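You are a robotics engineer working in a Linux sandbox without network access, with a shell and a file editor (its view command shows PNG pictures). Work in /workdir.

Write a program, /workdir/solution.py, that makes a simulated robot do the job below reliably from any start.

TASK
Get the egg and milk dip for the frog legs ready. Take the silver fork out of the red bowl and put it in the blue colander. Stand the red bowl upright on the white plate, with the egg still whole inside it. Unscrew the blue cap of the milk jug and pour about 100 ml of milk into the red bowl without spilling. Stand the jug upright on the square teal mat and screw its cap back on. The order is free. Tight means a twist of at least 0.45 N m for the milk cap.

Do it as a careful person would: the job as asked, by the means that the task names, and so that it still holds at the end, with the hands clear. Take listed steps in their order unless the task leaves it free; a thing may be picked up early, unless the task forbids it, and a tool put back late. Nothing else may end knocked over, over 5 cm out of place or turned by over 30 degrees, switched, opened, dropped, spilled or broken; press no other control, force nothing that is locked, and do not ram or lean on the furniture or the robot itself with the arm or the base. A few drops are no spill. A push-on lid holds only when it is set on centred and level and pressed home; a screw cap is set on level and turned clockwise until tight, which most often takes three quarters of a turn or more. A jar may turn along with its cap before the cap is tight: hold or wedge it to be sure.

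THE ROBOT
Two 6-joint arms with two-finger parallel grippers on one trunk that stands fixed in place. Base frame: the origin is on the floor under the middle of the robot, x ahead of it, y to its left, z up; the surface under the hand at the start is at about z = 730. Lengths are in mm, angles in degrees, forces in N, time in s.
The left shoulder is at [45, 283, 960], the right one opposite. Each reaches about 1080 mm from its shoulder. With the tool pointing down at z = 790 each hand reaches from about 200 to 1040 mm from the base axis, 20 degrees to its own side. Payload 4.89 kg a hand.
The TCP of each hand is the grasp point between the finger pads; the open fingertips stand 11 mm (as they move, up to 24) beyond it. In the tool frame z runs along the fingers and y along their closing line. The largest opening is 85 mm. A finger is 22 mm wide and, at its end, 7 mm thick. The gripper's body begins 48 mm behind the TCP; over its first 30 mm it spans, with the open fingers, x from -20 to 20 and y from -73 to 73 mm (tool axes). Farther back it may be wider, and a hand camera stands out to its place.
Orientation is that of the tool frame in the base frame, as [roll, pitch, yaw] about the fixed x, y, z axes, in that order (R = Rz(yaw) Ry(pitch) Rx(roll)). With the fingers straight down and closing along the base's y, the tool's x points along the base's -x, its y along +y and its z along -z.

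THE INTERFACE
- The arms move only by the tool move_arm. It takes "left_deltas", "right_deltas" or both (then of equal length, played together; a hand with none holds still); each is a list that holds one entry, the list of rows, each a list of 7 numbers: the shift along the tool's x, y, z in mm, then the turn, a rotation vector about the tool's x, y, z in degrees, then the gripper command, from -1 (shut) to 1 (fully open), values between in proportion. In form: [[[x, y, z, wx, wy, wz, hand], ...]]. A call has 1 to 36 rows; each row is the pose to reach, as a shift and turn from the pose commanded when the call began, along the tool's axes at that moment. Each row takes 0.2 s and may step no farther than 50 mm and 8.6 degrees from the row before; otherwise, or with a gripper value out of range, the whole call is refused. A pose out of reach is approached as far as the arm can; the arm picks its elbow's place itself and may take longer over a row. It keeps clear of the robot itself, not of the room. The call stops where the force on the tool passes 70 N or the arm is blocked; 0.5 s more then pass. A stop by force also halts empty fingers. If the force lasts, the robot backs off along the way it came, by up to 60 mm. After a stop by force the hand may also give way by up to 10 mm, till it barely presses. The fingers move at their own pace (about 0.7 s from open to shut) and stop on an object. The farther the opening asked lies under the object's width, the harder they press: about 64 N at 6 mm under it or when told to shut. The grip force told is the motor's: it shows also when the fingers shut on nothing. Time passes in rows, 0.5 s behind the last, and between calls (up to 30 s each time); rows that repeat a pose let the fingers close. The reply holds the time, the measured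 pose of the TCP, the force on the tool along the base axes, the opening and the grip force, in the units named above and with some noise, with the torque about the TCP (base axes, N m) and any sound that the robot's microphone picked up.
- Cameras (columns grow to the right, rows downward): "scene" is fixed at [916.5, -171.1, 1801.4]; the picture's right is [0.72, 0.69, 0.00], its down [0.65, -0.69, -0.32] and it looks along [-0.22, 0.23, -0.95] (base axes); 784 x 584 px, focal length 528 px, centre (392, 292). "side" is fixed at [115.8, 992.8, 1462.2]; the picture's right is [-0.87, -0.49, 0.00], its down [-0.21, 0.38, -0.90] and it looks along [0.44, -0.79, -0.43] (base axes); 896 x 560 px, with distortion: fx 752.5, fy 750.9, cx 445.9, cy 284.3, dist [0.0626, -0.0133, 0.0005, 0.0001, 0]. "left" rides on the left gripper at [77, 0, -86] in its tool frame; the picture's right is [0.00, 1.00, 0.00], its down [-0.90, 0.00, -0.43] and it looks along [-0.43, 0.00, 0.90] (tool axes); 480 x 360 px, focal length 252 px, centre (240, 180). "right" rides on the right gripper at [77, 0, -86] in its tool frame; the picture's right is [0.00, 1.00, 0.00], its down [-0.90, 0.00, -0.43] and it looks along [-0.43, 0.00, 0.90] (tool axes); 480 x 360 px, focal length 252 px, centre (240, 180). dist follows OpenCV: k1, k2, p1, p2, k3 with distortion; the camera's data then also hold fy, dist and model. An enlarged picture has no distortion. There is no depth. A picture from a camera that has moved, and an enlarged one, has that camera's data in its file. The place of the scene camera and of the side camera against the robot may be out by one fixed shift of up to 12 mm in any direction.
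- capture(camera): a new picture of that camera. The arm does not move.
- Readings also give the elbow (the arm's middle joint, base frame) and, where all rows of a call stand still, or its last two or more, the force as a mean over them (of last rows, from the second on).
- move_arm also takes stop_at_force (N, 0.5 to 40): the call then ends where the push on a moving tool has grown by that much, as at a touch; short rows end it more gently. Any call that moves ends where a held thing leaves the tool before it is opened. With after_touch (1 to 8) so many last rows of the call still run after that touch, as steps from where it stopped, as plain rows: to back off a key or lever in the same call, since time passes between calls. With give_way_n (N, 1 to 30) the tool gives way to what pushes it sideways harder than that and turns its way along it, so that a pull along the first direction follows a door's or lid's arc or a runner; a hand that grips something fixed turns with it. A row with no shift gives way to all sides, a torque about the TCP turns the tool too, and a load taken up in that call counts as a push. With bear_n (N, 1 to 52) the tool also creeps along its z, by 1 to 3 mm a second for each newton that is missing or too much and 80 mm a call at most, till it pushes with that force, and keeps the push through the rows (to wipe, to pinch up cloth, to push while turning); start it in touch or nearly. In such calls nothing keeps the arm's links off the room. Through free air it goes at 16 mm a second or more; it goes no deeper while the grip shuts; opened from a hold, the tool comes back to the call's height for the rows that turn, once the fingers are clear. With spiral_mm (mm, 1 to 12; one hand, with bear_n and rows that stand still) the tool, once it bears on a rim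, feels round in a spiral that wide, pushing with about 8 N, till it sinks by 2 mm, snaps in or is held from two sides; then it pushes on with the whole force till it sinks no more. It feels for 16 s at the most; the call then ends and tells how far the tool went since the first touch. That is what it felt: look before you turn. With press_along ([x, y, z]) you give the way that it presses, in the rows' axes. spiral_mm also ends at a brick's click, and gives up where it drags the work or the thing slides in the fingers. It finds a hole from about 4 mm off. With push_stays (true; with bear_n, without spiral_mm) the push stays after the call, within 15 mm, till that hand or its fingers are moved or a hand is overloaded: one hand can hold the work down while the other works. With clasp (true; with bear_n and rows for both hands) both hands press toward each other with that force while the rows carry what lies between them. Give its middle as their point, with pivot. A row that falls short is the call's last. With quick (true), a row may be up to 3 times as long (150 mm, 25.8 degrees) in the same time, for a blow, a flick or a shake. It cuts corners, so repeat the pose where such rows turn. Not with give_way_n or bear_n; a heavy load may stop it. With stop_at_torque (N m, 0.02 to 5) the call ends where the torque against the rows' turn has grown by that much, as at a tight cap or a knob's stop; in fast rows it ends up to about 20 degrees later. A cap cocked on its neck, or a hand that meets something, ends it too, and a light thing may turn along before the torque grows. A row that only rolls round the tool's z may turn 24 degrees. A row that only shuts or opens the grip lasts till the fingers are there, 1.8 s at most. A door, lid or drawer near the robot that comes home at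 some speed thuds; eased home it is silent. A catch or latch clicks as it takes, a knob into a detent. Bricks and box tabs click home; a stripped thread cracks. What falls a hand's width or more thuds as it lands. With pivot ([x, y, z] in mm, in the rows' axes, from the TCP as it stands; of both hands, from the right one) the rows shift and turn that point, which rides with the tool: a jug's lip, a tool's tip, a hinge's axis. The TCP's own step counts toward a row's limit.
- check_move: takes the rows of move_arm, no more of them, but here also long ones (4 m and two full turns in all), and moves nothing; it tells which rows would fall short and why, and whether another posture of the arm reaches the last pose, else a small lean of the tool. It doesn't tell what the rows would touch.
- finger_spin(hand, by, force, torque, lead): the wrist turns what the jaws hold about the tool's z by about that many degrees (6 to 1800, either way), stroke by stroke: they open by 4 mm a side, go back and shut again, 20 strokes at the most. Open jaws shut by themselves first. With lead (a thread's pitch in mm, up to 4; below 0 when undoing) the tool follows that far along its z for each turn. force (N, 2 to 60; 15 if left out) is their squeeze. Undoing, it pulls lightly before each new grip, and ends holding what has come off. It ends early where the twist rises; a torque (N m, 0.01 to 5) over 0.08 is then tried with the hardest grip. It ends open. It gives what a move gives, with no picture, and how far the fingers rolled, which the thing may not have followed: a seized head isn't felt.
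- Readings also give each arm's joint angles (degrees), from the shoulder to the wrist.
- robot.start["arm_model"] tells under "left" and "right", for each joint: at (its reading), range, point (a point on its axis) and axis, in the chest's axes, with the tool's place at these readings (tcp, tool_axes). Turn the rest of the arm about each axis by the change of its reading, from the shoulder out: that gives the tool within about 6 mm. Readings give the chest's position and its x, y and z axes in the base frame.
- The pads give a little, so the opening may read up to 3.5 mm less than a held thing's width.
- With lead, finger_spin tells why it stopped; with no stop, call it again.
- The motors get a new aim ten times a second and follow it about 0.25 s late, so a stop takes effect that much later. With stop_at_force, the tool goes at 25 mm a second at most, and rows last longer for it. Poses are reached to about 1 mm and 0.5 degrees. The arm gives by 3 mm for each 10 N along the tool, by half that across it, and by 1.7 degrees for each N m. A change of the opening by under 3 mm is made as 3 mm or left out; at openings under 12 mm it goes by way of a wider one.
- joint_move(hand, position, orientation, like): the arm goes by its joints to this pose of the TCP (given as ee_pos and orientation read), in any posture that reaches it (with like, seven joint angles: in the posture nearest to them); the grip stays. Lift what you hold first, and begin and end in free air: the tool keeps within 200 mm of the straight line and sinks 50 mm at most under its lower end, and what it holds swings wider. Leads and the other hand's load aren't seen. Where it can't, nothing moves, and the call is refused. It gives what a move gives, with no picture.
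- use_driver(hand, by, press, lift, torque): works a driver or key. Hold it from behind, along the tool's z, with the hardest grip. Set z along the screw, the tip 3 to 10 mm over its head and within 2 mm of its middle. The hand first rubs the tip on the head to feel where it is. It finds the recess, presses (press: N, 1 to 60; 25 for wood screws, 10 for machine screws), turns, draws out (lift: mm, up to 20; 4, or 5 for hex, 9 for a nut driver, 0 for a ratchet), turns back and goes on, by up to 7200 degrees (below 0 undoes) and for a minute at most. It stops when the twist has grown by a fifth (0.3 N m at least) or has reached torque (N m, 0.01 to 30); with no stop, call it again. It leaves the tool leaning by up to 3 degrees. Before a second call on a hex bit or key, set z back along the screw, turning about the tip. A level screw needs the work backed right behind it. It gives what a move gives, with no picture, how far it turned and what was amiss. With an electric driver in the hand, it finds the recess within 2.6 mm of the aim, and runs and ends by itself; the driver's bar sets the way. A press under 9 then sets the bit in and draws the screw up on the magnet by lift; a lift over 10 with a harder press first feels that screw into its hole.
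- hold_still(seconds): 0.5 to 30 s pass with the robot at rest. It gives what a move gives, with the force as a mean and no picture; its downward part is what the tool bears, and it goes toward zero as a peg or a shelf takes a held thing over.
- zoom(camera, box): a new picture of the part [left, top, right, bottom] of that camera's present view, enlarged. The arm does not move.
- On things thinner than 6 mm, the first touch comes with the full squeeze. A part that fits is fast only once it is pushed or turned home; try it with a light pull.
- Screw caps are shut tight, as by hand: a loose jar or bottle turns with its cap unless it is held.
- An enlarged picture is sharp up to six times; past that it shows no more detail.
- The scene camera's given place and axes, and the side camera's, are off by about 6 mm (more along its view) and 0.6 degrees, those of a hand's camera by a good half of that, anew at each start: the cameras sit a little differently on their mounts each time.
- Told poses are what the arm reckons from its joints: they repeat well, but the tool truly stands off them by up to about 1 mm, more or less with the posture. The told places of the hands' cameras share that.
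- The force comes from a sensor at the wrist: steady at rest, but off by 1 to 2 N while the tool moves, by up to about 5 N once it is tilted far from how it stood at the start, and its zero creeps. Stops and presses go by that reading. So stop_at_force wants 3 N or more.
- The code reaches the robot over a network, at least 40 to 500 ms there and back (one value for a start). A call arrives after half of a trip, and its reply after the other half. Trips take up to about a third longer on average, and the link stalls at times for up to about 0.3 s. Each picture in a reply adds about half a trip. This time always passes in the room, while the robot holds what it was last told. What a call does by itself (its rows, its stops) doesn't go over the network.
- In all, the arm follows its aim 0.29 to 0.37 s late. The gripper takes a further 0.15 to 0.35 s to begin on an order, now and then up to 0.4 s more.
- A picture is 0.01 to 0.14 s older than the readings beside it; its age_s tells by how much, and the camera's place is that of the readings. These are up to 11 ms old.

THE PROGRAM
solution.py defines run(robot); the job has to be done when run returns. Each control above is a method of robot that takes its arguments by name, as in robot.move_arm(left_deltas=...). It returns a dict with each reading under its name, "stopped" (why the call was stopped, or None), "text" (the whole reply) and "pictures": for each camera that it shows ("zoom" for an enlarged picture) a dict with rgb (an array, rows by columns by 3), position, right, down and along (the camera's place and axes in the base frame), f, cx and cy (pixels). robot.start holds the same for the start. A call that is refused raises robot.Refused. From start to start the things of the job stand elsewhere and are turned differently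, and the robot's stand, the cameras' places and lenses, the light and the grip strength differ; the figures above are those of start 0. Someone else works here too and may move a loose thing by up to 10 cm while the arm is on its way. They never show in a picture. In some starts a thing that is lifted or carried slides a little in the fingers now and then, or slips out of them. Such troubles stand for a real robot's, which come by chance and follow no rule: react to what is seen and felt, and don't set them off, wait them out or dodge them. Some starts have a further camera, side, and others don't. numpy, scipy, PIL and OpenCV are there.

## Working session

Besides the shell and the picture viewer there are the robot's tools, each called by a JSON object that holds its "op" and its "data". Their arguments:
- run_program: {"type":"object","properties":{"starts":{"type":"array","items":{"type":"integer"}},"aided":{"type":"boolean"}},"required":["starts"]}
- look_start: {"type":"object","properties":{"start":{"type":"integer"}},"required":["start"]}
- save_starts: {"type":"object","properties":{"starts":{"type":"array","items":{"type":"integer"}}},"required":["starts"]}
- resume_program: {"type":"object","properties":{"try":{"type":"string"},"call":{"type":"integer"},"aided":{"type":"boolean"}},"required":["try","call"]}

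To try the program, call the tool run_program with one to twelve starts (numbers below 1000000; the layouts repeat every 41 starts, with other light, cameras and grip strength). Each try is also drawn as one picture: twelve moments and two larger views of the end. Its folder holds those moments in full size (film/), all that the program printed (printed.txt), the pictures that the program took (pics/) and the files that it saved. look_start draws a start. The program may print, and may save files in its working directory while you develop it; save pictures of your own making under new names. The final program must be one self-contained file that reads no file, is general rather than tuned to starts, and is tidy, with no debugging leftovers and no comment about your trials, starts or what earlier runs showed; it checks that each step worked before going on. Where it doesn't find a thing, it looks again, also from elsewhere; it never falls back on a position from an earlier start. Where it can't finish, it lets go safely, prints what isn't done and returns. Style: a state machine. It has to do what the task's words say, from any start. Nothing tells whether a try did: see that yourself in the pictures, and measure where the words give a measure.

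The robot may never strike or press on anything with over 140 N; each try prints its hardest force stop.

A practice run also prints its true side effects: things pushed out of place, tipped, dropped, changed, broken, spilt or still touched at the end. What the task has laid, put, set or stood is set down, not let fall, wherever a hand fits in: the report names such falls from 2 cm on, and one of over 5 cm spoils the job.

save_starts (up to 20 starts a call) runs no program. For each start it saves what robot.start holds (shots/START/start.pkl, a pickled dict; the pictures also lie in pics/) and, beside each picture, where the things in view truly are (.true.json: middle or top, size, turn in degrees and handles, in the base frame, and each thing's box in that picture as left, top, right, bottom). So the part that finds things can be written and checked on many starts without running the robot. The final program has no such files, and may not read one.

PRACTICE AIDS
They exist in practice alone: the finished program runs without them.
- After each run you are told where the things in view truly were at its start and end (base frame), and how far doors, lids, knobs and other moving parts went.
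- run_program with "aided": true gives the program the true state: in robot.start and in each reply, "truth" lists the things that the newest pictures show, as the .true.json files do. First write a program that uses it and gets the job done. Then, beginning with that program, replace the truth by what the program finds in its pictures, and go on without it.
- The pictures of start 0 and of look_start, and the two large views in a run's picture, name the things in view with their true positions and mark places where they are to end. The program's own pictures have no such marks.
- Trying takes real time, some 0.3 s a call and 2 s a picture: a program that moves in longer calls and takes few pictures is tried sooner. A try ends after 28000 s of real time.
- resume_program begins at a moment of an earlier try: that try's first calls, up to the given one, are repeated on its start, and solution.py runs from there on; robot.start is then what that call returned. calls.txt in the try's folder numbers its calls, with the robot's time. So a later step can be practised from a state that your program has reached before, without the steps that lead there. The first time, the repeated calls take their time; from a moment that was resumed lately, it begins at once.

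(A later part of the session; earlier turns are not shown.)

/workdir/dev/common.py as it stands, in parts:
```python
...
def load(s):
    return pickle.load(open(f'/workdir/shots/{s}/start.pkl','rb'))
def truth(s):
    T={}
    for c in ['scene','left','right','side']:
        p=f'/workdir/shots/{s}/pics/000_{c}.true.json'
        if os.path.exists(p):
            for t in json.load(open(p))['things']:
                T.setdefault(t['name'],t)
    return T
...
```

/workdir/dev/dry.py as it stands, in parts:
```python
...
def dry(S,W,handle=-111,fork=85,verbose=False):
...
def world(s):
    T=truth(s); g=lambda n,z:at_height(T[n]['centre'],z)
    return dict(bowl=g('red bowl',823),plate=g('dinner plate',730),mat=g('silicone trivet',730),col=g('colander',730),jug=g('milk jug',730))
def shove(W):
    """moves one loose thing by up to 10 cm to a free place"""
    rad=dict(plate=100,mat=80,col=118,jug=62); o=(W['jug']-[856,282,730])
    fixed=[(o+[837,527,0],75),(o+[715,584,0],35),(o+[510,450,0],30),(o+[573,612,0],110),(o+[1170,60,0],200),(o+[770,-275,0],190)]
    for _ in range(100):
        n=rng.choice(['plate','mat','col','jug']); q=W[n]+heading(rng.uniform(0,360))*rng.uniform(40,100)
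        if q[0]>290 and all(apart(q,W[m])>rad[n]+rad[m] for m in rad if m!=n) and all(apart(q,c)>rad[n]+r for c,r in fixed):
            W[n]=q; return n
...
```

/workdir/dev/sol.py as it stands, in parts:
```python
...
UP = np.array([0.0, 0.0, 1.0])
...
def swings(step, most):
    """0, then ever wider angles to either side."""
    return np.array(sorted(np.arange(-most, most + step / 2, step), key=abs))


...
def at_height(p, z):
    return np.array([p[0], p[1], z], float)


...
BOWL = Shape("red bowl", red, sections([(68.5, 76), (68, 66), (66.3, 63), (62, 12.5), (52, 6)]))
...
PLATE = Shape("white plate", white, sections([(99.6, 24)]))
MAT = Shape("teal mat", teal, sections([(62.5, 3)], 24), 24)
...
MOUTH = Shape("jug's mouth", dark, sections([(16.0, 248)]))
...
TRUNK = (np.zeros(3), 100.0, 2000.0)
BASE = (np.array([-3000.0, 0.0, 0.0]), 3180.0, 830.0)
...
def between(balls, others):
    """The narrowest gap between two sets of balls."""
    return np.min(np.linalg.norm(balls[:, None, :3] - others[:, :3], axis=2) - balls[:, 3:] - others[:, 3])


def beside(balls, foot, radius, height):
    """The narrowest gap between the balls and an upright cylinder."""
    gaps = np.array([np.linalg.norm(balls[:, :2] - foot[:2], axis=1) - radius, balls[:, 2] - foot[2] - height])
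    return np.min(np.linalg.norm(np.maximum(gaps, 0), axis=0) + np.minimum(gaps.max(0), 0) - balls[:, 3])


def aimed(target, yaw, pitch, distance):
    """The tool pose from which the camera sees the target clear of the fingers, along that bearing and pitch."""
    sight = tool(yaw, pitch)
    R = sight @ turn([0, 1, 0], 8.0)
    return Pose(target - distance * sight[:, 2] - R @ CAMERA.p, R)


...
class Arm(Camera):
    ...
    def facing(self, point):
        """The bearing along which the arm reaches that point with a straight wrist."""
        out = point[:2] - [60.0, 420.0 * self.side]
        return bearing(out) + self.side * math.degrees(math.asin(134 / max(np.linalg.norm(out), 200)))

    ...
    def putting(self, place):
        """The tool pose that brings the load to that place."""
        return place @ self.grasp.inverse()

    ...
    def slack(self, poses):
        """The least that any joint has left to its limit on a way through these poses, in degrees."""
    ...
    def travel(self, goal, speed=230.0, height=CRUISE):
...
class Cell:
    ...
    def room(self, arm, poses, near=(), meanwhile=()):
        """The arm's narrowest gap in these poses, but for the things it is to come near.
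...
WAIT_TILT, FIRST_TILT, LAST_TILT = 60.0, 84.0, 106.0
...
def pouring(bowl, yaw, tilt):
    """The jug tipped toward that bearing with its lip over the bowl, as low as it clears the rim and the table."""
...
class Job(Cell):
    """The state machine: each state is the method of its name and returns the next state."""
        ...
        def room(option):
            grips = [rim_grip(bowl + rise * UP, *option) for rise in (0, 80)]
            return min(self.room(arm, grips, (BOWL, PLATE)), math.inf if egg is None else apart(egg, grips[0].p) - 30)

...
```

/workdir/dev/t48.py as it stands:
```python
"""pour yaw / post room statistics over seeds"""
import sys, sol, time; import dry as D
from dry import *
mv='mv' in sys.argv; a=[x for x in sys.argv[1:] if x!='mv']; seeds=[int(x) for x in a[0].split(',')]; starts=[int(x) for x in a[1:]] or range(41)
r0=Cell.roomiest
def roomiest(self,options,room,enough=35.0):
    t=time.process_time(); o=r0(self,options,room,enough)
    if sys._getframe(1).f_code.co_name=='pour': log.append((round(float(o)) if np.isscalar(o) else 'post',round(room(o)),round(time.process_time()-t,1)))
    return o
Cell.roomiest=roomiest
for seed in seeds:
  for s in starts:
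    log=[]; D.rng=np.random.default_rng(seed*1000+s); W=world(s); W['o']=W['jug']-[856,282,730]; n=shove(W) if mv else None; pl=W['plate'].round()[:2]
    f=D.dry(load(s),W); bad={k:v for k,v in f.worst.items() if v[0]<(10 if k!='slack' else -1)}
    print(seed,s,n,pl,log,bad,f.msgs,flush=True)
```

```bash
cd /workdir/dev; cat > t49.py <<'E'
import sys, sol; import dry as D
from dry import *
seed,s=int(sys.argv[1]),int(sys.argv[2])
D.rng=np.random.default_rng(seed*1000+s); W=world(s); W['o']=W['jug']-[856,282,730]; n=shove(W) if len(sys.argv)>3 else None; print({k:np.round(v) for k,v in W.items()})
def parts(self,arm,poses,near=(),meanwhile=()):
    sl=arm.slack(poses)
    if sl<0: return ('slack',round(max(sl,-999)))
    other=self.left if arm is self.right else self.right
    balls=np.vstack([arm.balls(p) for p in poses])
    d={'slack':3*sl,'trunk':beside(balls,*TRUNK),'base':beside(balls,*BASE),'other':min(between(balls,other.balls(p)) for p in meanwhile or [other.pose])}
    for sh,f in self.at.items():
        if sh not in near: d[sh.name]=beside(balls,at_height(f,0),max(sh.radius,60),f[2]+sh.top)
    return {k:round(v) for k,v in d.items()}
def pour(self):
    arm=self.right; self.left.travel(self.left.rest); bowl=self.at[BOWL]; self.at.pop(MOUTH,None)
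    print('facing',arm.facing(bowl))
    for yaw in range(-15,125,5):
        sw=[arm.putting(pouring(bowl, yaw, tilt)) for tilt in (WAIT_TILT, FIRST_TILT, 95.0, LAST_TILT)]
        posts=[aimed(bowl + 40 * UP, yaw - 90 + swing, pitch, distance) for distance in (400.0, 480.0) for pitch in (48.0, 56.0) for swing in swings(15, 60)]
        print(yaw,parts(self,arm,sw,(BOWL,PLATE,MAT)),round(max(max(self.room(self.left,[p],meanwhile=sw) for p in posts),-999)))
    raise SystemExit
Job.pour=pour
D.dry(load(s),W)
E
python3 t49.py 22 2; python3 t48.py 30,31,32,33,34,35,36,37,38,39,40,41 2 | cut -c1-200
```

```text
{'bowl': array([ 857., -220.,  823.]), 'plate': array([360., 152., 730.]), 'mat': array([576.,  60., 730.]), 'col': array([820.,  91., 730.]), 'jug': array([856., 282., 730.]), 'o': array([0., 0., 0.])}
facing 50.35148265000721
-15 {'slack': 98, 'trunk': 46, 'base': -17, 'other': 7, 'blue colander': 252} 26
-10 {'slack': 107, 'trunk': 45, 'base': -23, 'other': 28, 'blue colander': 251} 22
-5 {'slack': 116, 'trunk': 43, 'base': -26, 'other': 47, 'blue colander': 252} 35
0 {'slack': 125, 'trunk': 42, 'base': -26, 'other': 61, 'blue colander': 253} 45
5 {'slack': 130, 'trunk': 34, 'base': -26, 'other': 74, 'blue colander': 255} 67
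10 {'slack': 130, 'trunk': 25, 'base': -26, 'other': 83, 'blue colander': 259} 70
15 {'slack': 129, 'trunk': 22, 'base': -26, 'other': 87, 'blue colander': 263} 70
20 {'slack': 129, 'trunk': 22, 'base': -26, 'other': 92, 'blue colander': 268} 68
25 {'slack': 129, 'trunk': 27, 'base': -26, 'other': 96, 'blue colander': 274} 69
30 {'slack': 129, 'trunk': 22, 'base': -22, 'other': 101, 'blue colander': 281} 68
35 {'slack': 125, 'trunk': 22, 'base': -14, 'other': 105, 'blue colander': 289} 63
40 {'slack': 121, 'trunk': 23, 'base': -8, 'other': 110, 'blue colander': 298} 45
45 {'slack': 117, 'trunk': 19, 'base': -8, 'other': 115, 'blue colander': 307} 38
50 {'slack': 115, 'trunk': 16, 'base': -7, 'other': 120, 'blue colander': 316} 47
55 {'slack': 113, 'trunk': 12, 'base': 9, 'other': 121, 'blue colander': 317} 35
60 {'slack': 113, 'trunk': 8, 'base': 27, 'other': 117, 'blue colander': 315} 38
65 {'slack': 114, 'trunk': 4, 'base': 44, 'other': 114, 'blue colander': 313} 55
70 {'slack': 115, 'trunk': 0, 'base': 59, 'other': 110, 'blue colander': 311} 30
75 {'slack': 118, 'trunk': -6, 'base': 70, 'other': 106, 'blue colander': 310} 38
80 {'slack': 122, 'trunk': -11, 'base': 70, 'other': 97, 'blue colander': 308} 47
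85 {'slack': 127, 'trunk': -16, 'base': 70, 'other': 85, 'blue colander': 304} 30
90 {'slack': 128, 'trunk': -21, 'base': 70, 'other': 72, 'blue colander': 297} 29
95 {'slack': 128, 'trunk': -24, 'base': 70, 'other': 59, 'blue colander': 286} 47
100 {'slack': 125, 'trunk': -27, 'base': 70, 'other': 47, 'blue colander': 275} 22
105 {'slack': 115, 'trunk': -29, 'base': 70, 'other': 35, 'blue colander': 260} 28
110 {'slack': 106, 'trunk': -30, 'base': 70, 'other': 23, 'blue colander': 243} 25
115 {'slack': 97, 'trunk': -29, 'base': 70, 'other': 13, 'blue colander': 226} 15
120 {'slack': 89, 'trunk': -27, 'base': 70, 'other': 4, 'blue colander': 209} -6
30 2 None [360. 152.] [(55, 11, 0.9), ('post', 38, 0.7)] {} []
31 2 None [360. 152.] [(55, 12, 0.9), ('post', 37, 0.7)] {} []
32 2 None [360. 152.] [(55, 12, 0.9), ('post', 37, 0.7)] {} []
33 2 None [360. 152.] [(55, 11, 1.0), ('post', 35, 0.7)] {} []
34 2 None [360. 152.] [(55, 12, 1.1), ('post', 37, 0.7)] {} []
35 2 None [360. 152.] [(56, 11, 0.9), ('post', 38, 0.7)] {} []
36 2 None [360. 152.] [(55, 12, 1.1), ('post', 35, 0.7)] {} []
37 2 None [360. 152.] [(55, 11, 0.9), ('post', 36, 0.7)] {} []
38 2 None [360. 152.] [(55, 13, 1.0), ('post', 37, 0.7)] {} []
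39 2 None [360. 152.] [(55, 12, 1.0), ('post', 38, 0.8)] {} []
40 2 None [360. 152.] [(55, 11, 0.8), ('post', 37, 0.6)] {} []
41 2 None [360. 152.] [(55, 13, 1.0), ('post', 36, 0.6)] {} []
```

```bash
cd /workdir; ls runs | tail -15; ls runs/037_start54; cat runs/037_start54/printed.txt; sed -n 225,262p runs/037_start54/calls.txt | cut -c1-260; cat dev/dbg.py
```

```text
035_start53
036_start25
036_start42
037_start54
037_start55
037_start56
037_start57
037_start58
037_start59
037_start60
037_start61
037_start62
037_start63
037_start64
037_start65
calls.txt
film
film.png
pics
printed.txt
solution.py
TAKE_JUG: the milk jug slipped out of the fingers
STAND_JUG: the milk jug slipped out of the fingers
Poured about 107 ml.
RETURN_JUG: the right arm fell short by 8 mm and 1 degrees
RETURN_JUG: the right arm fell short by 8 mm and 0 degrees
RETURN_JUG: the milk jug slipped out of the fingers
RECOVER: the right arm fell short by 19 mm and 1 degrees
The dip is ready.
225 482.3 s zoom
226 483.6 s move_arm
227 483.8 s zoom
228 485.1 s move_arm
229 485.4 s zoom
230 487.9 s move_arm
231 492.6 s hold_still
232 492.9 s zoom
233 496.6 s move_arm
234 500.6 s move_arm
235 500.8 s zoom
236 503.8 s move_arm
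237 509.1 s move_arm
238 511.8 s move_arm
239 512.1 s zoom
240 515.0 s move_arm
241 515.3 s zoom
242 517.5 s move_arm
243 519.4 s move_arm
244 522.1 s move_arm
245 525.6 s move_arm
246 528.1 s move_arm
247 530.0 s move_arm
248 532.6 s move_arm
249 534.7 s move_arm
250 539.0 s move_arm
251 539.3 s capture
252 543.7 s move_arm
253 544.0 s zoom
254 544.4 s zoom
255 549.7 s move_arm
256 550.0 s zoom
257 552.1 s move_arm
258 555.6 s move_arm
259 557.7 s move_arm
260 561.5 s move_arm
261 561.7 s zoom
262 565.3 s move_arm


# ---- practice-only logging
_call = Link.call
_log = open("log.txt", "w")
_n = [0]
def _logged(self, control, **a):
    import inspect
    names = [f.function for f in inspect.stack()[1:7]]
    try:
        r = _call(self, control, **a)
    except Trouble as t:
        _log.write(f"REFUSED {control} {t}\n"); _log.flush(); raise
    _n[0] += 1
    h = "left" if ("left_deltas" in a or a.get("hand") == "left") else "right" if ("right_deltas" in a or a.get("hand") == "right") else None
    s = f"{_n[0]} t{self.readings.get('time')} {control} {a.get('camera','')} {'<'.join(names)}"
    if h:
        s += f" {h} p{np.round(r[h+'_ee_pos']).astype(int).tolist()} w{r[h+'_grip_width']} g{r[h+'_gripper_force']} F{r[h+'_ft_force']} M{r[h+'_moment']}"
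    if r.get("stopped"): s += f" STOP {r['stopped']}"
    for k in r:
        if "sound" in k or "rolled" in k or "heard" in k: s += f" {k}={r[k]}"
    for ln in r.get("text", "").split("\n"):
        if ln and not ln.startswith(("time", "left", "right", "chest", "stopped")) and control not in ("zoom", "capture"): s += " || " + ln
    _log.write(s + "\n"); _log.flush()
    return r
Link.call = _logged
_view = Camera.view
def _viewed(self, picture):
    v = _view(self, picture)
    import pickle
    pickle.dump((dict(picture), v.pose.p, v.pose.R), open(f"v{_n[0]:03d}.pkl", "wb"))
    return v
Camera.view = _viewed
_level = milk_level
_jobs = []
_init = Job.__init__
def _init2(self, robot):
    _init(self, robot); _jobs.append(self)
Job.__init__ = _init2
def milk_level(view, bowl):
    l = _level(view, bowl)
    j = _jobs[0]
    _log_extra.append(f"{j.link.readings['time']:.1f} tilt {math.degrees(math.acos(j.right.place.R[2, 2])):.1f} level {l:.1f}")
    open("milk.txt", "w").write("\n".join(_log_extra) + "\n")
    return l
_log_extra = []

_glance = Cell.glance
_seen = open("seen.txt", "w")
def _glance2(self, camera, shape, within=25.0):
    before = self.at[shape]
    r = _glance(self, camera, shape, within)
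    _seen.write(f"{_n[0]} {camera.name} {shape.name} {before.round(1).tolist()} -> {None if r is None else r.round(1).tolist()} {'' if r is None or apart(r, before) < 12 else 'MOVED %.0f' % apart(r, before)}\n"); _seen.flush()
    return r
Cell.glance = _glance2
_jif = jug_in_fingers
def jug_in_fingers(view, jug):
    import pickle
    pickle.dump((jug.p, jug.R), open(f"jug{_n[0]:03d}.pkl", "wb"))
    r = _jif(view, jug)
    _seen.write(f"{_n[0]} jug in fingers {np.round(r.gap(jug), 1)} {np.round((jug.inverse() @ r).p, 1)}\n"); _seen.flush()
    return r
```

```bash
cd /workdir/dev; python3 t41.py 10 32 25 | cut -c1-220; python3 t41.py 11 28 25 | cut -c1-220; cat src/30_shapes.py | sed -n 1,80p
```

```text
{'bowl': array([ 957., -370.,  823.]), 'plate': array([ 517., -192.,  730.]), 'mat': array([423.,  81., 730.]), 'col': array([920., -59., 730.]), 'jug': array([1019.,  130.,  730.]), 'o': array([ 100., -150.,    0.])}
('left', [1041.0, 93.0, 1104.0], ('slack', -999, [None, None]))
('left', [1052.0, 159.0, 1104.0], ('slack', -999, [None, None]))
('left', [1023.0, 87.0, 1104.0], ('slack', -999, [None, None]))
('left', [1037.0, 170.0, 1104.0], ('slack', -999, [None, None]))
('left', [1040.0, 127.0, 1110.0], ('slack', -999, [None, None]))
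('left', [1036.0, 118.0, 1110.0], ('slack', -999, [None, None]))
('left', [1039.0, 136.0, 1110.0], ('slack', -999, [None, None]))
('left', [1030.0, 112.0, 1110.0], ('slack', -999, [None, None]))
('left', [1035.0, 144.0, 1110.0], ('slack', -999, [None, None]))
('left', [1021.0, 109.0, 1110.0], ('slack', -999, [None, None]))
('left', [1027.0, 150.0, 1110.0], ('slack', -999, [None, None]))
('left', [1017.0, 131.0, 1112.0], ('slack', -999, [None, None]))
('left', [1018.0, 131.0, 1112.0], ('slack', -999, [None, None]))
('left', [1017.0, 130.0, 1112.0], ('slack', -999, [None, None]))
('left', [1018.0, 132.0, 1112.0], ('slack', -999, [None, None]))
('left', [1018.0, 129.0, 1112.0], ('slack', -999, [None, None]))
('left', [1019.0, 132.0, 1112.0], ('slack', -999, [None, None]))
('left', [1018.0, 129.0, 1112.0], ('slack', -999, [None, None]))
('left', [995.0, 134.0, 1109.0], ('slack', -1, [[9.0, 63.0, 11.0, 106.0, 90.0, 0.0, 9.0], [9.0, 63.0, 11.0, 106.0, 90.0, 0.0, 9.0]]))
('left', [999.0, 144.0, 1109.0], ('slack', -999, [None, None]))
('left', [996.0, 124.0, 1109.0], ('slack', -999, [None, None]))
('left', [1006.0, 151.0, 1109.0], ('slack', -999, [None, None]))
('left', [1000.0, 115.0, 1109.0], ('slack', -999, [None, None]))
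('left', [1016.0, 154.0, 1109.0], ('slack', -999, [None, None]))
('left', [1009.0, 108.0, 1109.0], ('slack', -999, [None, None]))
{'bowl': array([ 957., -270.,  823.]), 'plate': array([ 473., -103.,  730.]), 'mat': array([649.,  97., 730.]), 'col': array([920.,  41., 730.]), 'jug': array([1047.,  217.,  730.]), 'o': array([100., -50.,   0.])}
('left', [1072.0, 182.0, 1104.0], ('slack', -999, [None, None]))
('left', [1077.0, 248.0, 1104.0], ('slack', -999, [None, None]))
('left', [1055.0, 174.0, 1104.0], ('slack', -999, [None, None]))
('left', [1061.0, 258.0, 1104.0], ('slack', -999, [None, None]))
('left', [1068.0, 216.0, 1110.0], ('slack', -999, [None, None]))
('left', [1066.0, 207.0, 1110.0], ('slack', -999, [None, None]))
('left', [1067.0, 225.0, 1110.0], ('slack', -999, [None, None]))
('left', [1059.0, 200.0, 1110.0], ('slack', -999, [None, None]))
('left', [1062.0, 233.0, 1110.0], ('slack', -999, [None, None]))
('left', [1051.0, 196.0, 1110.0], ('slack', -999, [None, None]))
('left', [1054.0, 237.0, 1110.0], ('slack', -999, [None, None]))
('left', [1045.0, 217.0, 1112.0], ('slack', -999, [None, None]))
('left', [1046.0, 218.0, 1112.0], ('slack', -999, [None, None]))
('left', [1046.0, 217.0, 1112.0], ('slack', -999, [None, None]))
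('left', [1046.0, 218.0, 1112.0], ('slack', -999, [None, None]))
('left', [1046.0, 216.0, 1112.0], ('slack', -999, [None, None]))
('left', [1047.0, 219.0, 1112.0], ('slack', -999, [None, None]))
('left', [1046.0, 216.0, 1112.0], ('slack', -999, [None, None]))
('left', [1023.0, 219.0, 1109.0], ('slack', -999, [None, None]))
('left', [1026.0, 229.0, 1109.0], ('slack', -999, [None, None]))
('left', [1024.0, 208.0, 1109.0], ('slack', -999, [None, None]))
('left', [1033.0, 237.0, 1109.0], ('slack', -999, [None, None]))
('left', [1030.0, 200.0, 1109.0], ('slack', -999, [None, None]))
('left', [1042.0, 241.0, 1109.0], ('slack', -999, [None, None]))
('left', [1039.0, 194.0, 1109.0], ('slack', -999, [None, None]))


# ---------------------------------------------------------------- finding things by their outline

def rounded(angles, squareness):
    """Radius of a rounded unit square at these angles; at squareness 2 it is a circle."""
    return np.linalg.norm(heading(angles), ord=squareness, axis=-1) ** -1.0


def sections(profile, squareness=2, count=240):
    """Closed level curves through a profile of (radius, height)."""
    angles = np.linspace(0, 360, count, endpoint=False)
    curve = heading(angles) * rounded(angles, squareness)[:, None]
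    marks = np.arange(0, len(profile) - 0.9, 0.25)
    radii, heights = (np.interp(marks, range(len(profile)), values) for values in zip(*profile))
    return [r * curve + z * UP for r, z in zip(radii, heights)]


class Shape:
    """An upright thing as level cross-sections round its foot; the first one is what shows best from above."""

    def __init__(self, name, colour, curves, squareness=2):
        self.name, self.colour, self.squareness = name, colour, squareness
        self.points = np.concatenate(curves)
        self.sides = unit(np.concatenate([np.roll(c, -1, axis=0) - np.roll(c, 1, axis=0) for c in curves]))
        self.radius, _, self.top = self.points[0]

    def outline(self, view, place):
        """Points of the outline in this view, relative to the foot, and their outward normals in the picture."""
        foot, R = place.p, place.R
        spokes = view.project(foot + self.points @ R.T)
        spokes -= spokes.mean(0)
        sector = np.floor(np.arctan2(spokes[:, 1], spokes[:, 0]) * 45 / math.pi)
        order = np.lexsort((np.linalg.norm(spokes, axis=1), sector))
        outermost = order[np.append(np.diff(sector[order]) > 0, True)]
        points, sides = self.points[outermost] @ R.T, self.sides[outermost] @ R.T
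        tangents = unit(view.project(foot + points + 0.1 * sides) - view.project(foot + points) + 1e-9)
        normals = tangents[:, ::-1] * [1, -1]
        return points, normals * np.sign(np.sum(normals * spokes[outermost], 1))[:, None]


def jug_curves():
    """The jug with its handle along x: a rounded square with one corner cut away behind the handle's bar."""
    profile = [(19, 248), (19, 227), (28.5, 212), (43, 199), (47, 175), (48.5, 140), (48.5, 120), (48.5, 8)]
    curves = [curve @ turn(UP, 45).T for curve in sections(profile, 4, 120)]
    for curve in curves:
        curve[:, 0] = np.minimum(curve[:, 0], np.interp(curve[0, 2], (134, 152), (62, 21)))
    return curves + [point + sections([(BAR_RADIUS, 0)], count=24)[0] for point in BAR]


BAR_RADIUS = 7.7
BAR = np.array([[np.interp(h, (135, 155, 190, 200, 208, 215), (48, 51, 50, 46, 40, 28)), 0, h]
                for h in range(140, 216, 3)])
BOWL = Shape("red bowl", red, sections([(68.5, 76), (68, 66), (66.3, 63), (62, 12.5), (52, 6)]))
COLANDER = Shape("blue colander", blue, sections([(117, 100), (118.5, 92), (107, 87), (95, 41), (79, 23), (61, 5)]))
PLATE = Shape("white plate", white, sections([(99.6, 24)]))
MAT = Shape("teal mat", teal, sections([(62.5, 3)], 24), 24)
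FORK = Shape("silver fork", plain,
             [np.array([[12.0, 8, 0], [-70, 5, 0], [-155, 11, 0], [-155, -11, 0], [-70, -5, 0], [12, -8, 0]])])
JUG = Shape("milk jug", white, jug_curves(), 4)
CAP = Shape("jug's cap", deep_blue, sections([(21.5, 250.5), (21.5, 236)]))
LOOSE_CAP = Shape("fallen cap", deep_blue, sections([(21.5, 14.5), (21.5, 0)]))
MOUTH = Shape("jug's mouth", dark, sections([(16.0, 248)]))


@dataclass
class Sighting:
    place: Pose
    score: float

    @property
    def foot(self):
        return self.place.p


def surest(sightings):
    return max(sightings, key=lambda seen: seen.score, default=Sighting(SAME, 0.0))


def edges(view, colour, pixels, normals, reach):
```

```bash
cd /workdir/dev; cat solution_037.py dbg.py > /workdir/solution.py; python3 - <<'E'
from common import truth
T=truth(13)
for k in ('dinner plate','silicone trivet','colander','milk jug'): print(k,T[k]['centre'])
E
```

```text
dinner plate [369.0, -60.0, 742.0]
silicone trivet [511.0, 136.0, 732.0]
colander [870.0, 41.0, 780.0]
milk jug [906.0, 232.0, 854.0]
```

{"op": "run_program", "data": {"starts": [54]}}

```text
start 54: the program ran to its end; ended at 640 s after 276 calls; force stops 0; side effects: milk jug/cap is still touched; picture: runs/038_start54/film.png
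truly, at the start (base frame, mm): fork middle [895.0, -245.0, 877.0], turned 85.0 degrees; colander middle [870.0, 41.0, 780.0], turned -90.0 degrees; red bowl middle [907.0, -270.0, 861.0], turned -90.0 degrees; dinner plate middle [369.0, -60.0, 742.0], turned -3.0 degrees; milk jug middle [906.0, 232.0, 854.0], turned -66.0 degrees; silicone trivet middle [511.0, 136.0, 732.0], turned -37.0 degrees; hot plate plug middle [550.0, -662.0, 812.0], turned -180.0 degrees; tongs middle [335.0, -415.0, 745.0], turned -90.0 degrees; dial middle [560.0, 400.0, 778.0], turned to 0.0 degrees (shut 0.0, open 355.0)
truly, at the end (base frame, mm): fork middle [863.0, 42.0, 762.0], turned -165.0 degrees; colander middle [870.0, 41.0, 780.0], turned -90.0 degrees; red bowl middle [369.0, -61.0, 775.0], turned -89.0 degrees; dinner plate middle [369.0, -60.0, 742.0], turned -4.0 degrees; milk jug middle [472.0, 111.0, 858.0], turned -102.0 degrees; silicone trivet middle [512.0, 134.0, 732.0], turned -37.0 degrees; milk cap middle [502.0, 136.0, 1107.0], turned -119.0 degrees; egg middle [405.0, -64.0, 761.0], turned 163.0 degrees; dial middle [560.0, 400.0, 778.0], turned to 0.0 degrees (shut 0.0, open 355.0); kitchen timer middle [560.0, 400.0, 747.0], turned -90.0 degrees
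truly, parts that move: dial turns from 0 (shut) to 355 (open) degrees: 0 at the start, 0 to 0 on the way, 0 at the end; kitchen scale tare button slides from 0 (shut) to 2 (open) mm: -0 at the start, -0 to -0 on the way, -0 at the end; heat knob turns from 0 (shut) to 240 (open) degrees: 0 at the start, 0 to 0 on the way, 0 at the end
Poured about 94 ml.
SCREW_ON: the cap didn't go over the jug's neck
SCREW_ON: the cap didn't go over the jug's neck
SCREW_ON: the cap didn't go over the jug's neck
SCREW_ON: the cap didn't go over the jug's neck
SCREW_ON: the cap didn't go over the jug's neck
Not done: the cap tight again
```

```bash
cd /workdir/runs/038_start54; ls | head -20; grep -n "return_jug\|screw_on\|hold_jug\|recover\|give_up" log.txt | cut -c1-330 | sed -n 1,200p | tail -75; tail -25 seen.txt
```

```text
calls.txt
film
film.png
jug149.pkl
jug204.pkl
log.txt
milk.txt
pics
printed.txt
seen.txt
solution.py
v001.pkl
v002.pkl
v003.pkl
v006.pkl
v009.pkl
v013.pkl
v017.pkl
v021.pkl
v025.pkl
199:199 t434.8 move_arm  play<follow<go<carry_jug<return_jug<run right p[311, -154, 1045] w15.6 g63.6 F[0.5, 0.1, -2.8] M[0.12, -0.04, -0.02]
200:200 t440.1 move_arm  play<follow<carry_jug<return_jug<run<run right p[469, 102, 1038] w15.6 g63.5 F[-1.4, -1.2, -2.8] M[0.05, 0.0, 0.03]
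201:201 t442.8 move_arm  play<follow<go<return_jug<run<run right p[470, 102, 965] w15.6 g63.9 F[-1.1, -1.0, -3.0] M[0.05, 0.03, 0.04]
202:202 t446.3 move_arm  play<follow<travel<mat_under<return_jug<run left p[359, 186, 1094] w41.4 g55.7 F[0.7, 0.9, 0.2] M[-0.1, 0.06, -0.11]
203:203 t446.3 zoom left zoom<zoom<glance<_glance2<mat_under<return_jug
204:204 t446.3 capture left look<regard_jug<return_jug<run<run<<module>
205:205 t449.9 move_arm  play<follow<go<lower<set_jug_down<return_jug right p[469, 101, 943] w15.6 g63.5 F[-1.4, -1.4, -3.6] M[0.1, -0.04, 0.06]
206:206 t453.3 move_arm  play<feel<lower<set_jug_down<return_jug<run right p[470, 101, 921] w15.6 g63.6 F[-1.0, -0.6, -3.3] M[0.06, -0.03, 0.02] STOP stopped in row 13 (right hand): the force on the tool changed by as much as was asked; the commanded pose now lies on the row's line, as far along as the tool got
207:207 t455.4 move_arm  play<grip<let_go<leave<set_jug_down<return_jug right p[470, 101, 921] w47.5 g0.2 F[-1.5, -0.7, -1.2] M[0.16, -0.16, -0.02]
208:208 t457.9 move_arm  play<follow<go<leave<set_jug_down<return_jug right p[424, 63, 965] w47.5 g0.1 F[-1.3, -1.3, -1.0] M[0.21, -0.13, 0.05]
210:210 t461.3 move_arm  play<follow<travel<locate<check_jug_on_mat<return_jug left p[555, 124, 1098] w41.0 g55.8 F[0.0, -0.1, 0.5] M[0.01, 0.01, 0.0]
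213:213 t461.3 zoom left zoom<zoom<find_jug<hold_jug<run<run
214:214 t464.9 move_arm  play<follow<hold_jug<run<run<<module> right p[434, 68, 965] w47.5 g0.1 F[-1.8, -1.2, -0.8] M[0.17, -0.16, -0.01]
215:215 t464.9 zoom left zoom<zoom<glance<_glance2<still_there<hold_jug
216:216 t467.2 move_arm  play<follow<go<reach<hold_jug<run right p[443, 75, 954] w47.5 g0.1 F[-1.8, -1.7, -0.6] M[0.19, -0.15, 0.05]
217:217 t470.8 move_arm  play<feel<reach<hold_jug<run<run right p[473, 104, 920] w47.5 g0.1 F[-0.8, -1.2, -0.5] M[0.14, -0.07, 0.08]
218:218 t473.1 move_arm  play<grip<take<hold_jug<run<run right p[473, 104, 919] w15.6 g63.4 F[-0.9, -1.7, -0.4] M[0.18, -0.06, 0.05]
219:219 t475.3 move_arm  play<follow<travel<locate<screw_on<run left p[571, 121, 1091] w41.0 g56.3 F[-0.1, -0.1, -0.5] M[0.0, 0.0, -0.01]
220:220 t475.3 zoom left zoom<zoom<glance<_glance2<locate<screw_on
221:221 t477.9 move_arm  play<follow<travel<screw_on<run<run left p[514, 139, 1080] w41.0 g56.2 F[0.3, -0.4, 0.2] M[0.05, 0.05, -0.01]
222:222 t477.9 zoom left zoom<zoom<screw_on<run<run<<module>
223:223 t481.3 move_arm  play<follow<go<lower<screw_on<run left p[516, 139, 991] w42.9 g61.1 F[-0.1, -0.3, 1.1] M[0.02, -0.02, 0.0]
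224:224 t483.3 move_arm  play<feel<lower<screw_on<run<run left p[515, 139, 984] w42.9 g61.1 F[0.9, 0.0, 0.9] M[-0.01, 0.1, 0.0] STOP stopped in row 6 (left hand): the force on the tool changed by as much as was asked; the commanded pose now lies on the row's line, as far along as the tool got
225:225 t500.9 move_arm  play<wriggle<screw_on<run<run<<module> left p[521, 139, 982] w42.6 g60.1 F[-3.7, -3.5, 5.4] M[-0.15, 0.16, -0.06] || the left tool went since the first touch: [5.7, -0.3, -1.8]
226:226 t504.0 move_arm  play<follow<go<recover<run<run left p[522, 140, 1030] w44.5 g36.7 F[-0.2, -0.3, -0.3] M[0.04, -0.01, -0.02]
227:227 t506.1 move_arm  play<follow<travel<recover<run<run left p[522, 140, 1090] w44.5 g36.8 F[0.0, -0.3, -0.3] M[0.06, 0.0, -0.02]
228:228 t509.9 move_arm  play<follow<travel<recover<run<run left p[360, 519, 1171] w44.5 g37.0 F[0.3, -0.3, -0.3] M[0.06, 0.01, -0.01]
229:229 t513.7 move_arm  play<follow<travel<locate<screw_on<run left p[569, 121, 1089] w44.5 g36.3 F[0.1, -0.5, 0.3] M[0.07, 0.05, -0.01]
230:230 t513.7 zoom left zoom<zoom<glance<_glance2<locate<screw_on
231:231 t516.3 move_arm  play<follow<travel<screw_on<run<run left p[516, 139, 1090] w44.5 g36.8 F[0.8, 0.0, 0.2] M[0.02, 0.11, -0.02]
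232:232 t518.2 move_arm  play<follow<travel<screw_on<run<run left p[516, 140, 1047] w44.5 g36.9 F[0.3, -0.7, 0.3] M[0.09, 0.04, 0.01]
233:233 t518.2 zoom left zoom<zoom<screw_on<run<run<<module>
234:234 t521.2 move_arm  play<follow<go<lower<screw_on<run left p[517, 140, 995] w44.5 g36.4 F[-1.7, 1.1, 11.9] M[-0.06, -0.03, -0.01]
235:235 t522.6 move_arm  play<feel<lower<screw_on<run<run left p[517, 140, 994] w44.8 g27.0 F[-0.6, -1.0, 3.1] M[0.01, -0.04, -0.01] STOP stopped in row 3 (left hand): the force on the tool changed by as much as was asked; the commanded pose now lies on the row's line, as far along as the tool got
236:236 t536.2 move_arm  play<wriggle<screw_on<run<run<<module> left p[514, 144, 985] w44.8 g31.9 F[0.6, 0.6, 1.3] M[0.01, 0.04, 0.0] STOP stopped in row 3 (left hand): it sank and bears again, or is held from two sides; the commanded pose is now the measured one || the left tool went since the first touch: [-2.6, 3.9, -10.0]
237:237 t538.8 move_arm  play<follow<go<recover<run<run left p[515, 145, 1035] w44.8 g31.5 F[0.3, -0.5, 0.2] M[0.07, 0.04, -0.04]
238:238 t540.9 move_arm  play<follow<travel<recover<run<run left p[514, 145, 1090] w44.8 g30.7 F[0.1, -0.1, -0.1] M[0.01, 0.01, -0.02]
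239:239 t544.5 move_arm  play<follow<travel<recover<run<run left p[360, 520, 1170] w44.5 g30.5 F[0.3, -0.1, 0.6] M[0.03, 0.03, -0.02]
240:240 t548.3 move_arm  play<follow<travel<locate<screw_on<run left p[571, 121, 1090] w44.5 g30.0 F[0.1, -0.1, 0.5] M[0.0, 0.03, 0.0]
241:241 t548.3 zoom left zoom<zoom<glance<_glance2<locate<screw_on
242:242 t550.9 move_arm  play<follow<travel<screw_on<run<run left p[517, 140, 1090] w44.5 g29.7 F[0.1, -0.1, 0.1] M[0.03, 0.01, -0.02]
243:243 t552.8 move_arm  play<follow<travel<screw_on<run<run left p[517, 139, 1047] w44.5 g29.6 F[0.3, -0.3, 0.7] M[0.04, 0.04, 0.0]
244:244 t552.8 zoom left zoom<zoom<screw_on<run<run<<module>
245:245 t555.8 move_arm  play<follow<go<lower<screw_on<run left p[516, 140, 992] w44.5 g29.7 F[-0.4, 1.8, 4.8] M[-0.09, 0.01, 0.0]
246:246 t557.1 move_arm  play<feel<lower<screw_on<run<run left p[516, 140, 992] w44.5 g30.2 F[-0.5, 1.0, 2.0] M[0.02, 0.03, -0.02] STOP stopped in row 3 (left hand): the force on the tool changed by as much as was asked; the commanded pose now lies on the row's line, as far along as the tool got
247:247 t562.0 move_arm  play<wriggle<screw_on<run<run<<module> left p[515, 144, 983] w44.5 g30.3 F[-0.1, 0.8, 1.1] M[0.0, 0.04, 0.0] STOP stopped in row 3 (left hand): it sank and bears again, or is held from two sides; the commanded pose is now the measured one || the left tool went since the first touch: [-0.7, 4.4, -9.3]
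248:248 t564.5 move_arm  play<follow<go<recover<run<run left p[515, 145, 1033] w44.5 g30.1 F[0.3, -0.1, 0.4] M[0.01, 0.03, -0.02]
249:249 t566.6 move_arm  play<follow<travel<recover<run<run left p[515, 146, 1090] w44.5 g30.2 F[0.5, 0.0, 0.1] M[0.0, 0.08, -0.02]
250:250 t570.2 move_arm  play<follow<travel<recover<run<run left p[360, 520, 1169] w44.5 g29.4 F[0.2, -0.2, 0.4] M[0.03, 0.01, -0.02]
251:251 t574.0 move_arm  play<follow<travel<locate<screw_on<run left p[571, 122, 1091] w44.5 g30.0 F[-0.2, -0.2, 0.1] M[0.02, -0.01, -0.02]
252:252 t574.0 zoom left zoom<zoom<glance<_glance2<locate<screw_on
253:253 t576.6 move_arm  play<follow<travel<screw_on<run<run left p[517, 138, 1090] w44.5 g30.2 F[0.7, -0.1, 0.4] M[0.04, 0.1, 0.0]
254:254 t578.6 move_arm  play<follow<travel<screw_on<run<run left p[518, 139, 1047] w44.5 g29.2 F[0.3, 0.2, 0.5] M[-0.01, 0.04, 0.01]
255:255 t578.6 zoom left zoom<zoom<screw_on<run<run<<module>
256:256 t581.6 move_arm  play<follow<go<lower<screw_on<run left p[517, 138, 993] w44.5 g29.5 F[-1.3, 1.0, 7.3] M[-0.1, 0.05, -0.02]
257:257 t582.9 move_arm  play<feel<lower<screw_on<run<run left p[516, 139, 993] w44.5 g30.1 F[0.5, 0.8, 1.9] M[0.0, 0.07, 0.01] STOP stopped in row 3 (left hand): the force on the tool changed by as much as was asked; the commanded pose now lies on the row's line, as far along as the tool got
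258:258 t588.6 move_arm  play<wriggle<screw_on<run<run<<module> left p[515, 143, 984] w44.5 g30.2 F[0.4, 1.0, 1.7] M[-0.01, 0.05, -0.01] STOP stopped in row 3 (left hand): it sank and bears again, or is held from two sides; the commanded pose is now the measured one || the left tool went since the first touch: [-1.4, 4.7, -8.9]
259:259 t591.1 move_arm  play<follow<go<recover<run<run left p[515, 144, 1034] w44.5 g30.1 F[0.4, -0.1, 0.2] M[0.0, 0.06, -0.04]
260:260 t593.3 move_arm  play<follow<travel<recover<run<run left p[515, 144, 1090] w44.5 g29.6 F[0.2, 0.3, 0.2] M[-0.05, 0.03, -0.03]
261:261 t597.0 move_arm  play<follow<travel<recover<run<run left p[360, 520, 1169] w44.5 g29.4 F[0.3, -0.5, 0.4] M[0.07, 0.02, -0.01]
262:262 t600.8 move_arm  play<follow<travel<locate<screw_on<run left p[570, 120, 1091] w44.5 g29.5 F[0.2, 0.3, 0.3] M[-0.04, 0.04, -0.01]
263:263 t600.8 zoom left zoom<zoom<glance<_glance2<locate<screw_on
264:264 t603.5 move_arm  play<follow<travel<screw_on<run<run left p[518, 138, 1090] w44.5 g29.7 F[0.7, 0.1, 0.1] M[0.01, 0.1, -0.01]
265:265 t605.4 move_arm  play<follow<travel<screw_on<run<run left p[517, 138, 1047] w44.5 g29.8 F[0.1, 0.2, 0.1] M[-0.02, 0.02, 0.0]
266:266 t605.4 zoom left zoom<zoom<screw_on<run<run<<module>
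267:267 t608.4 move_arm  play<follow<go<lower<screw_on<run left p[517, 138, 993] w44.5 g29.1 F[-1.3, 1.2, 7.7] M[-0.1, 0.0, -0.02]
268:268 t609.8 move_arm  play<feel<lower<screw_on<run<run left p[517, 138, 993] w44.5 g29.4 F[-0.5, 1.5, 2.0] M[-0.04, 0.01, 0.0] STOP stopped in row 3 (left hand): the force on the tool changed by as much as was asked; the commanded pose now lies on the row's line, as far along as the tool got
269:269 t615.1 move_arm  play<wriggle<screw_on<run<run<<module> left p[515, 141, 987] w44.5 g29.9 F[1.9, 1.2, 1.3] M[0.04, 0.07, 0.01] STOP stopped in row 3 (left hand): it sank and bears again, or is held from two sides; the commanded pose is now the measured one || the left tool went since the first touch: [-2.1, 3.5, -6.4]
270:270 t617.2 move_arm  play<follow<go<lower<give_up<run right p[473, 101, 935] w15.6 g63.7 F[-3.3, -9.2, -25.6] M[0.06, 0.55, -0.27]
271:271 t619.2 move_arm  play<follow<travel<give_up<run<run right p[470, 102, 1056] w0.0 g48.7 F[-1.3, -1.5, -0.5] M[0.2, -0.09, 0.05] STOP stopped in row 6 (right hand): the held thing left the tool; the commanded pose is now the measured one
272:272 t622.0 move_arm  play<follow<travel<give_up<run<run left p[515, 140, 1090] w44.5 g28.8 F[0.2, -0.1, 0.1] M[0.02, 0.03, -0.02]
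273:273 t628.1 move_arm  play<follow<travel<give_up<run<run left p[510, 140, 1090] w44.5 g29.1 F[0.6, 0.0, 0.3] M[0.02, 0.09, -0.02]
274:274 t634.2 move_arm  play<follow<travel<give_up<run<run left p[506, 140, 1090] w44.5 g28.6 F[0.3, 0.1, 0.3] M[-0.01, 0.03, -0.01]
275:275 t637.4 move_arm  play<follow<travel<give_up<run<run left p[508, 142, 1021] w43.7 g54.5 F[5.9, 8.9, 28.9] M[-1.13, 1.08, -0.1]
276:276 t639.5 move_arm  play<follow<travel<give_up<run<run left p[504, 138, 1078] w44.1 g37.2 F[0.0, -0.1, 0.2] M[0.02, -0.02, -0.03]
110 scene teal mat [511.1, 136.6, 730.0] -> [511.0, 136.5, 730.0] 
113 scene teal mat [511.1, 136.6, 730.0] -> [510.6, 136.9, 730.0] 
120 left teal mat [511.1, 136.6, 730.0] -> [510.8, 137.2, 730.0] 
122 left jug's cap [511.8, 136.9, 734.0] -> [511.2, 137.2, 734.8] 
123 left jug's cap [511.2, 137.2, 734.8] -> [511.2, 137.2, 734.8] 
126 left jug's cap [511.2, 137.2, 734.8] -> [511.1, 137.3, 734.8] 
130 left jug's cap [511.1, 137.3, 734.8] -> [511.6, 136.5, 735.0] 
132 left jug's cap [511.6, 136.5, 735.0] -> [511.9, 136.0, 734.3] 
140 left jug's mouth [511.9, 136.0, 734.3] -> [508.5, 137.3, 734.0] 
142 scene red bowl [368.0, -59.6, 734.3] -> [366.0, -59.1, 731.3] 
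146 left red bowl [368.0, -59.6, 734.3] -> [369.5, -59.9, 735.7] 
147 left red bowl [369.5, -59.9, 735.7] -> [369.4, -59.8, 736.3] 
149 jug in fingers [0. 0.] [0. 0. 0.]
198 scene teal mat [510.8, 137.2, 730.0] -> [511.3, 135.9, 730.0] 
203 left teal mat [510.8, 137.2, 730.0] -> [511.5, 136.6, 730.0] 
204 jug in fingers [9.5 3. ] [9.4 0.  1.6]
209 left teal mat [511.5, 136.6, 730.0] -> [511.4, 136.7, 730.0] 
211 left jug's mouth [511.8, 137.4, 734.0] -> [513.8, 139.3, 734.0] 
212 left jug's mouth [513.8, 139.3, 734.0] -> [513.8, 139.3, 734.0] 
215 left jug's mouth [513.8, 139.3, 734.0] -> [513.7, 139.3, 734.0] 
220 left jug's mouth [513.7, 139.3, 734.0] -> [513.5, 139.5, 734.0] 
230 left jug's mouth [513.5, 139.5, 734.0] -> [513.5, 139.6, 734.0] 
241 left jug's mouth [513.5, 139.6, 734.0] -> [513.9, 139.6, 734.0] 
252 left jug's mouth [513.9, 139.6, 734.0] -> [514.4, 138.6, 734.0] 
263 left jug's mouth [514.4, 138.6, 734.0] -> [514.5, 138.0, 734.0] 
```

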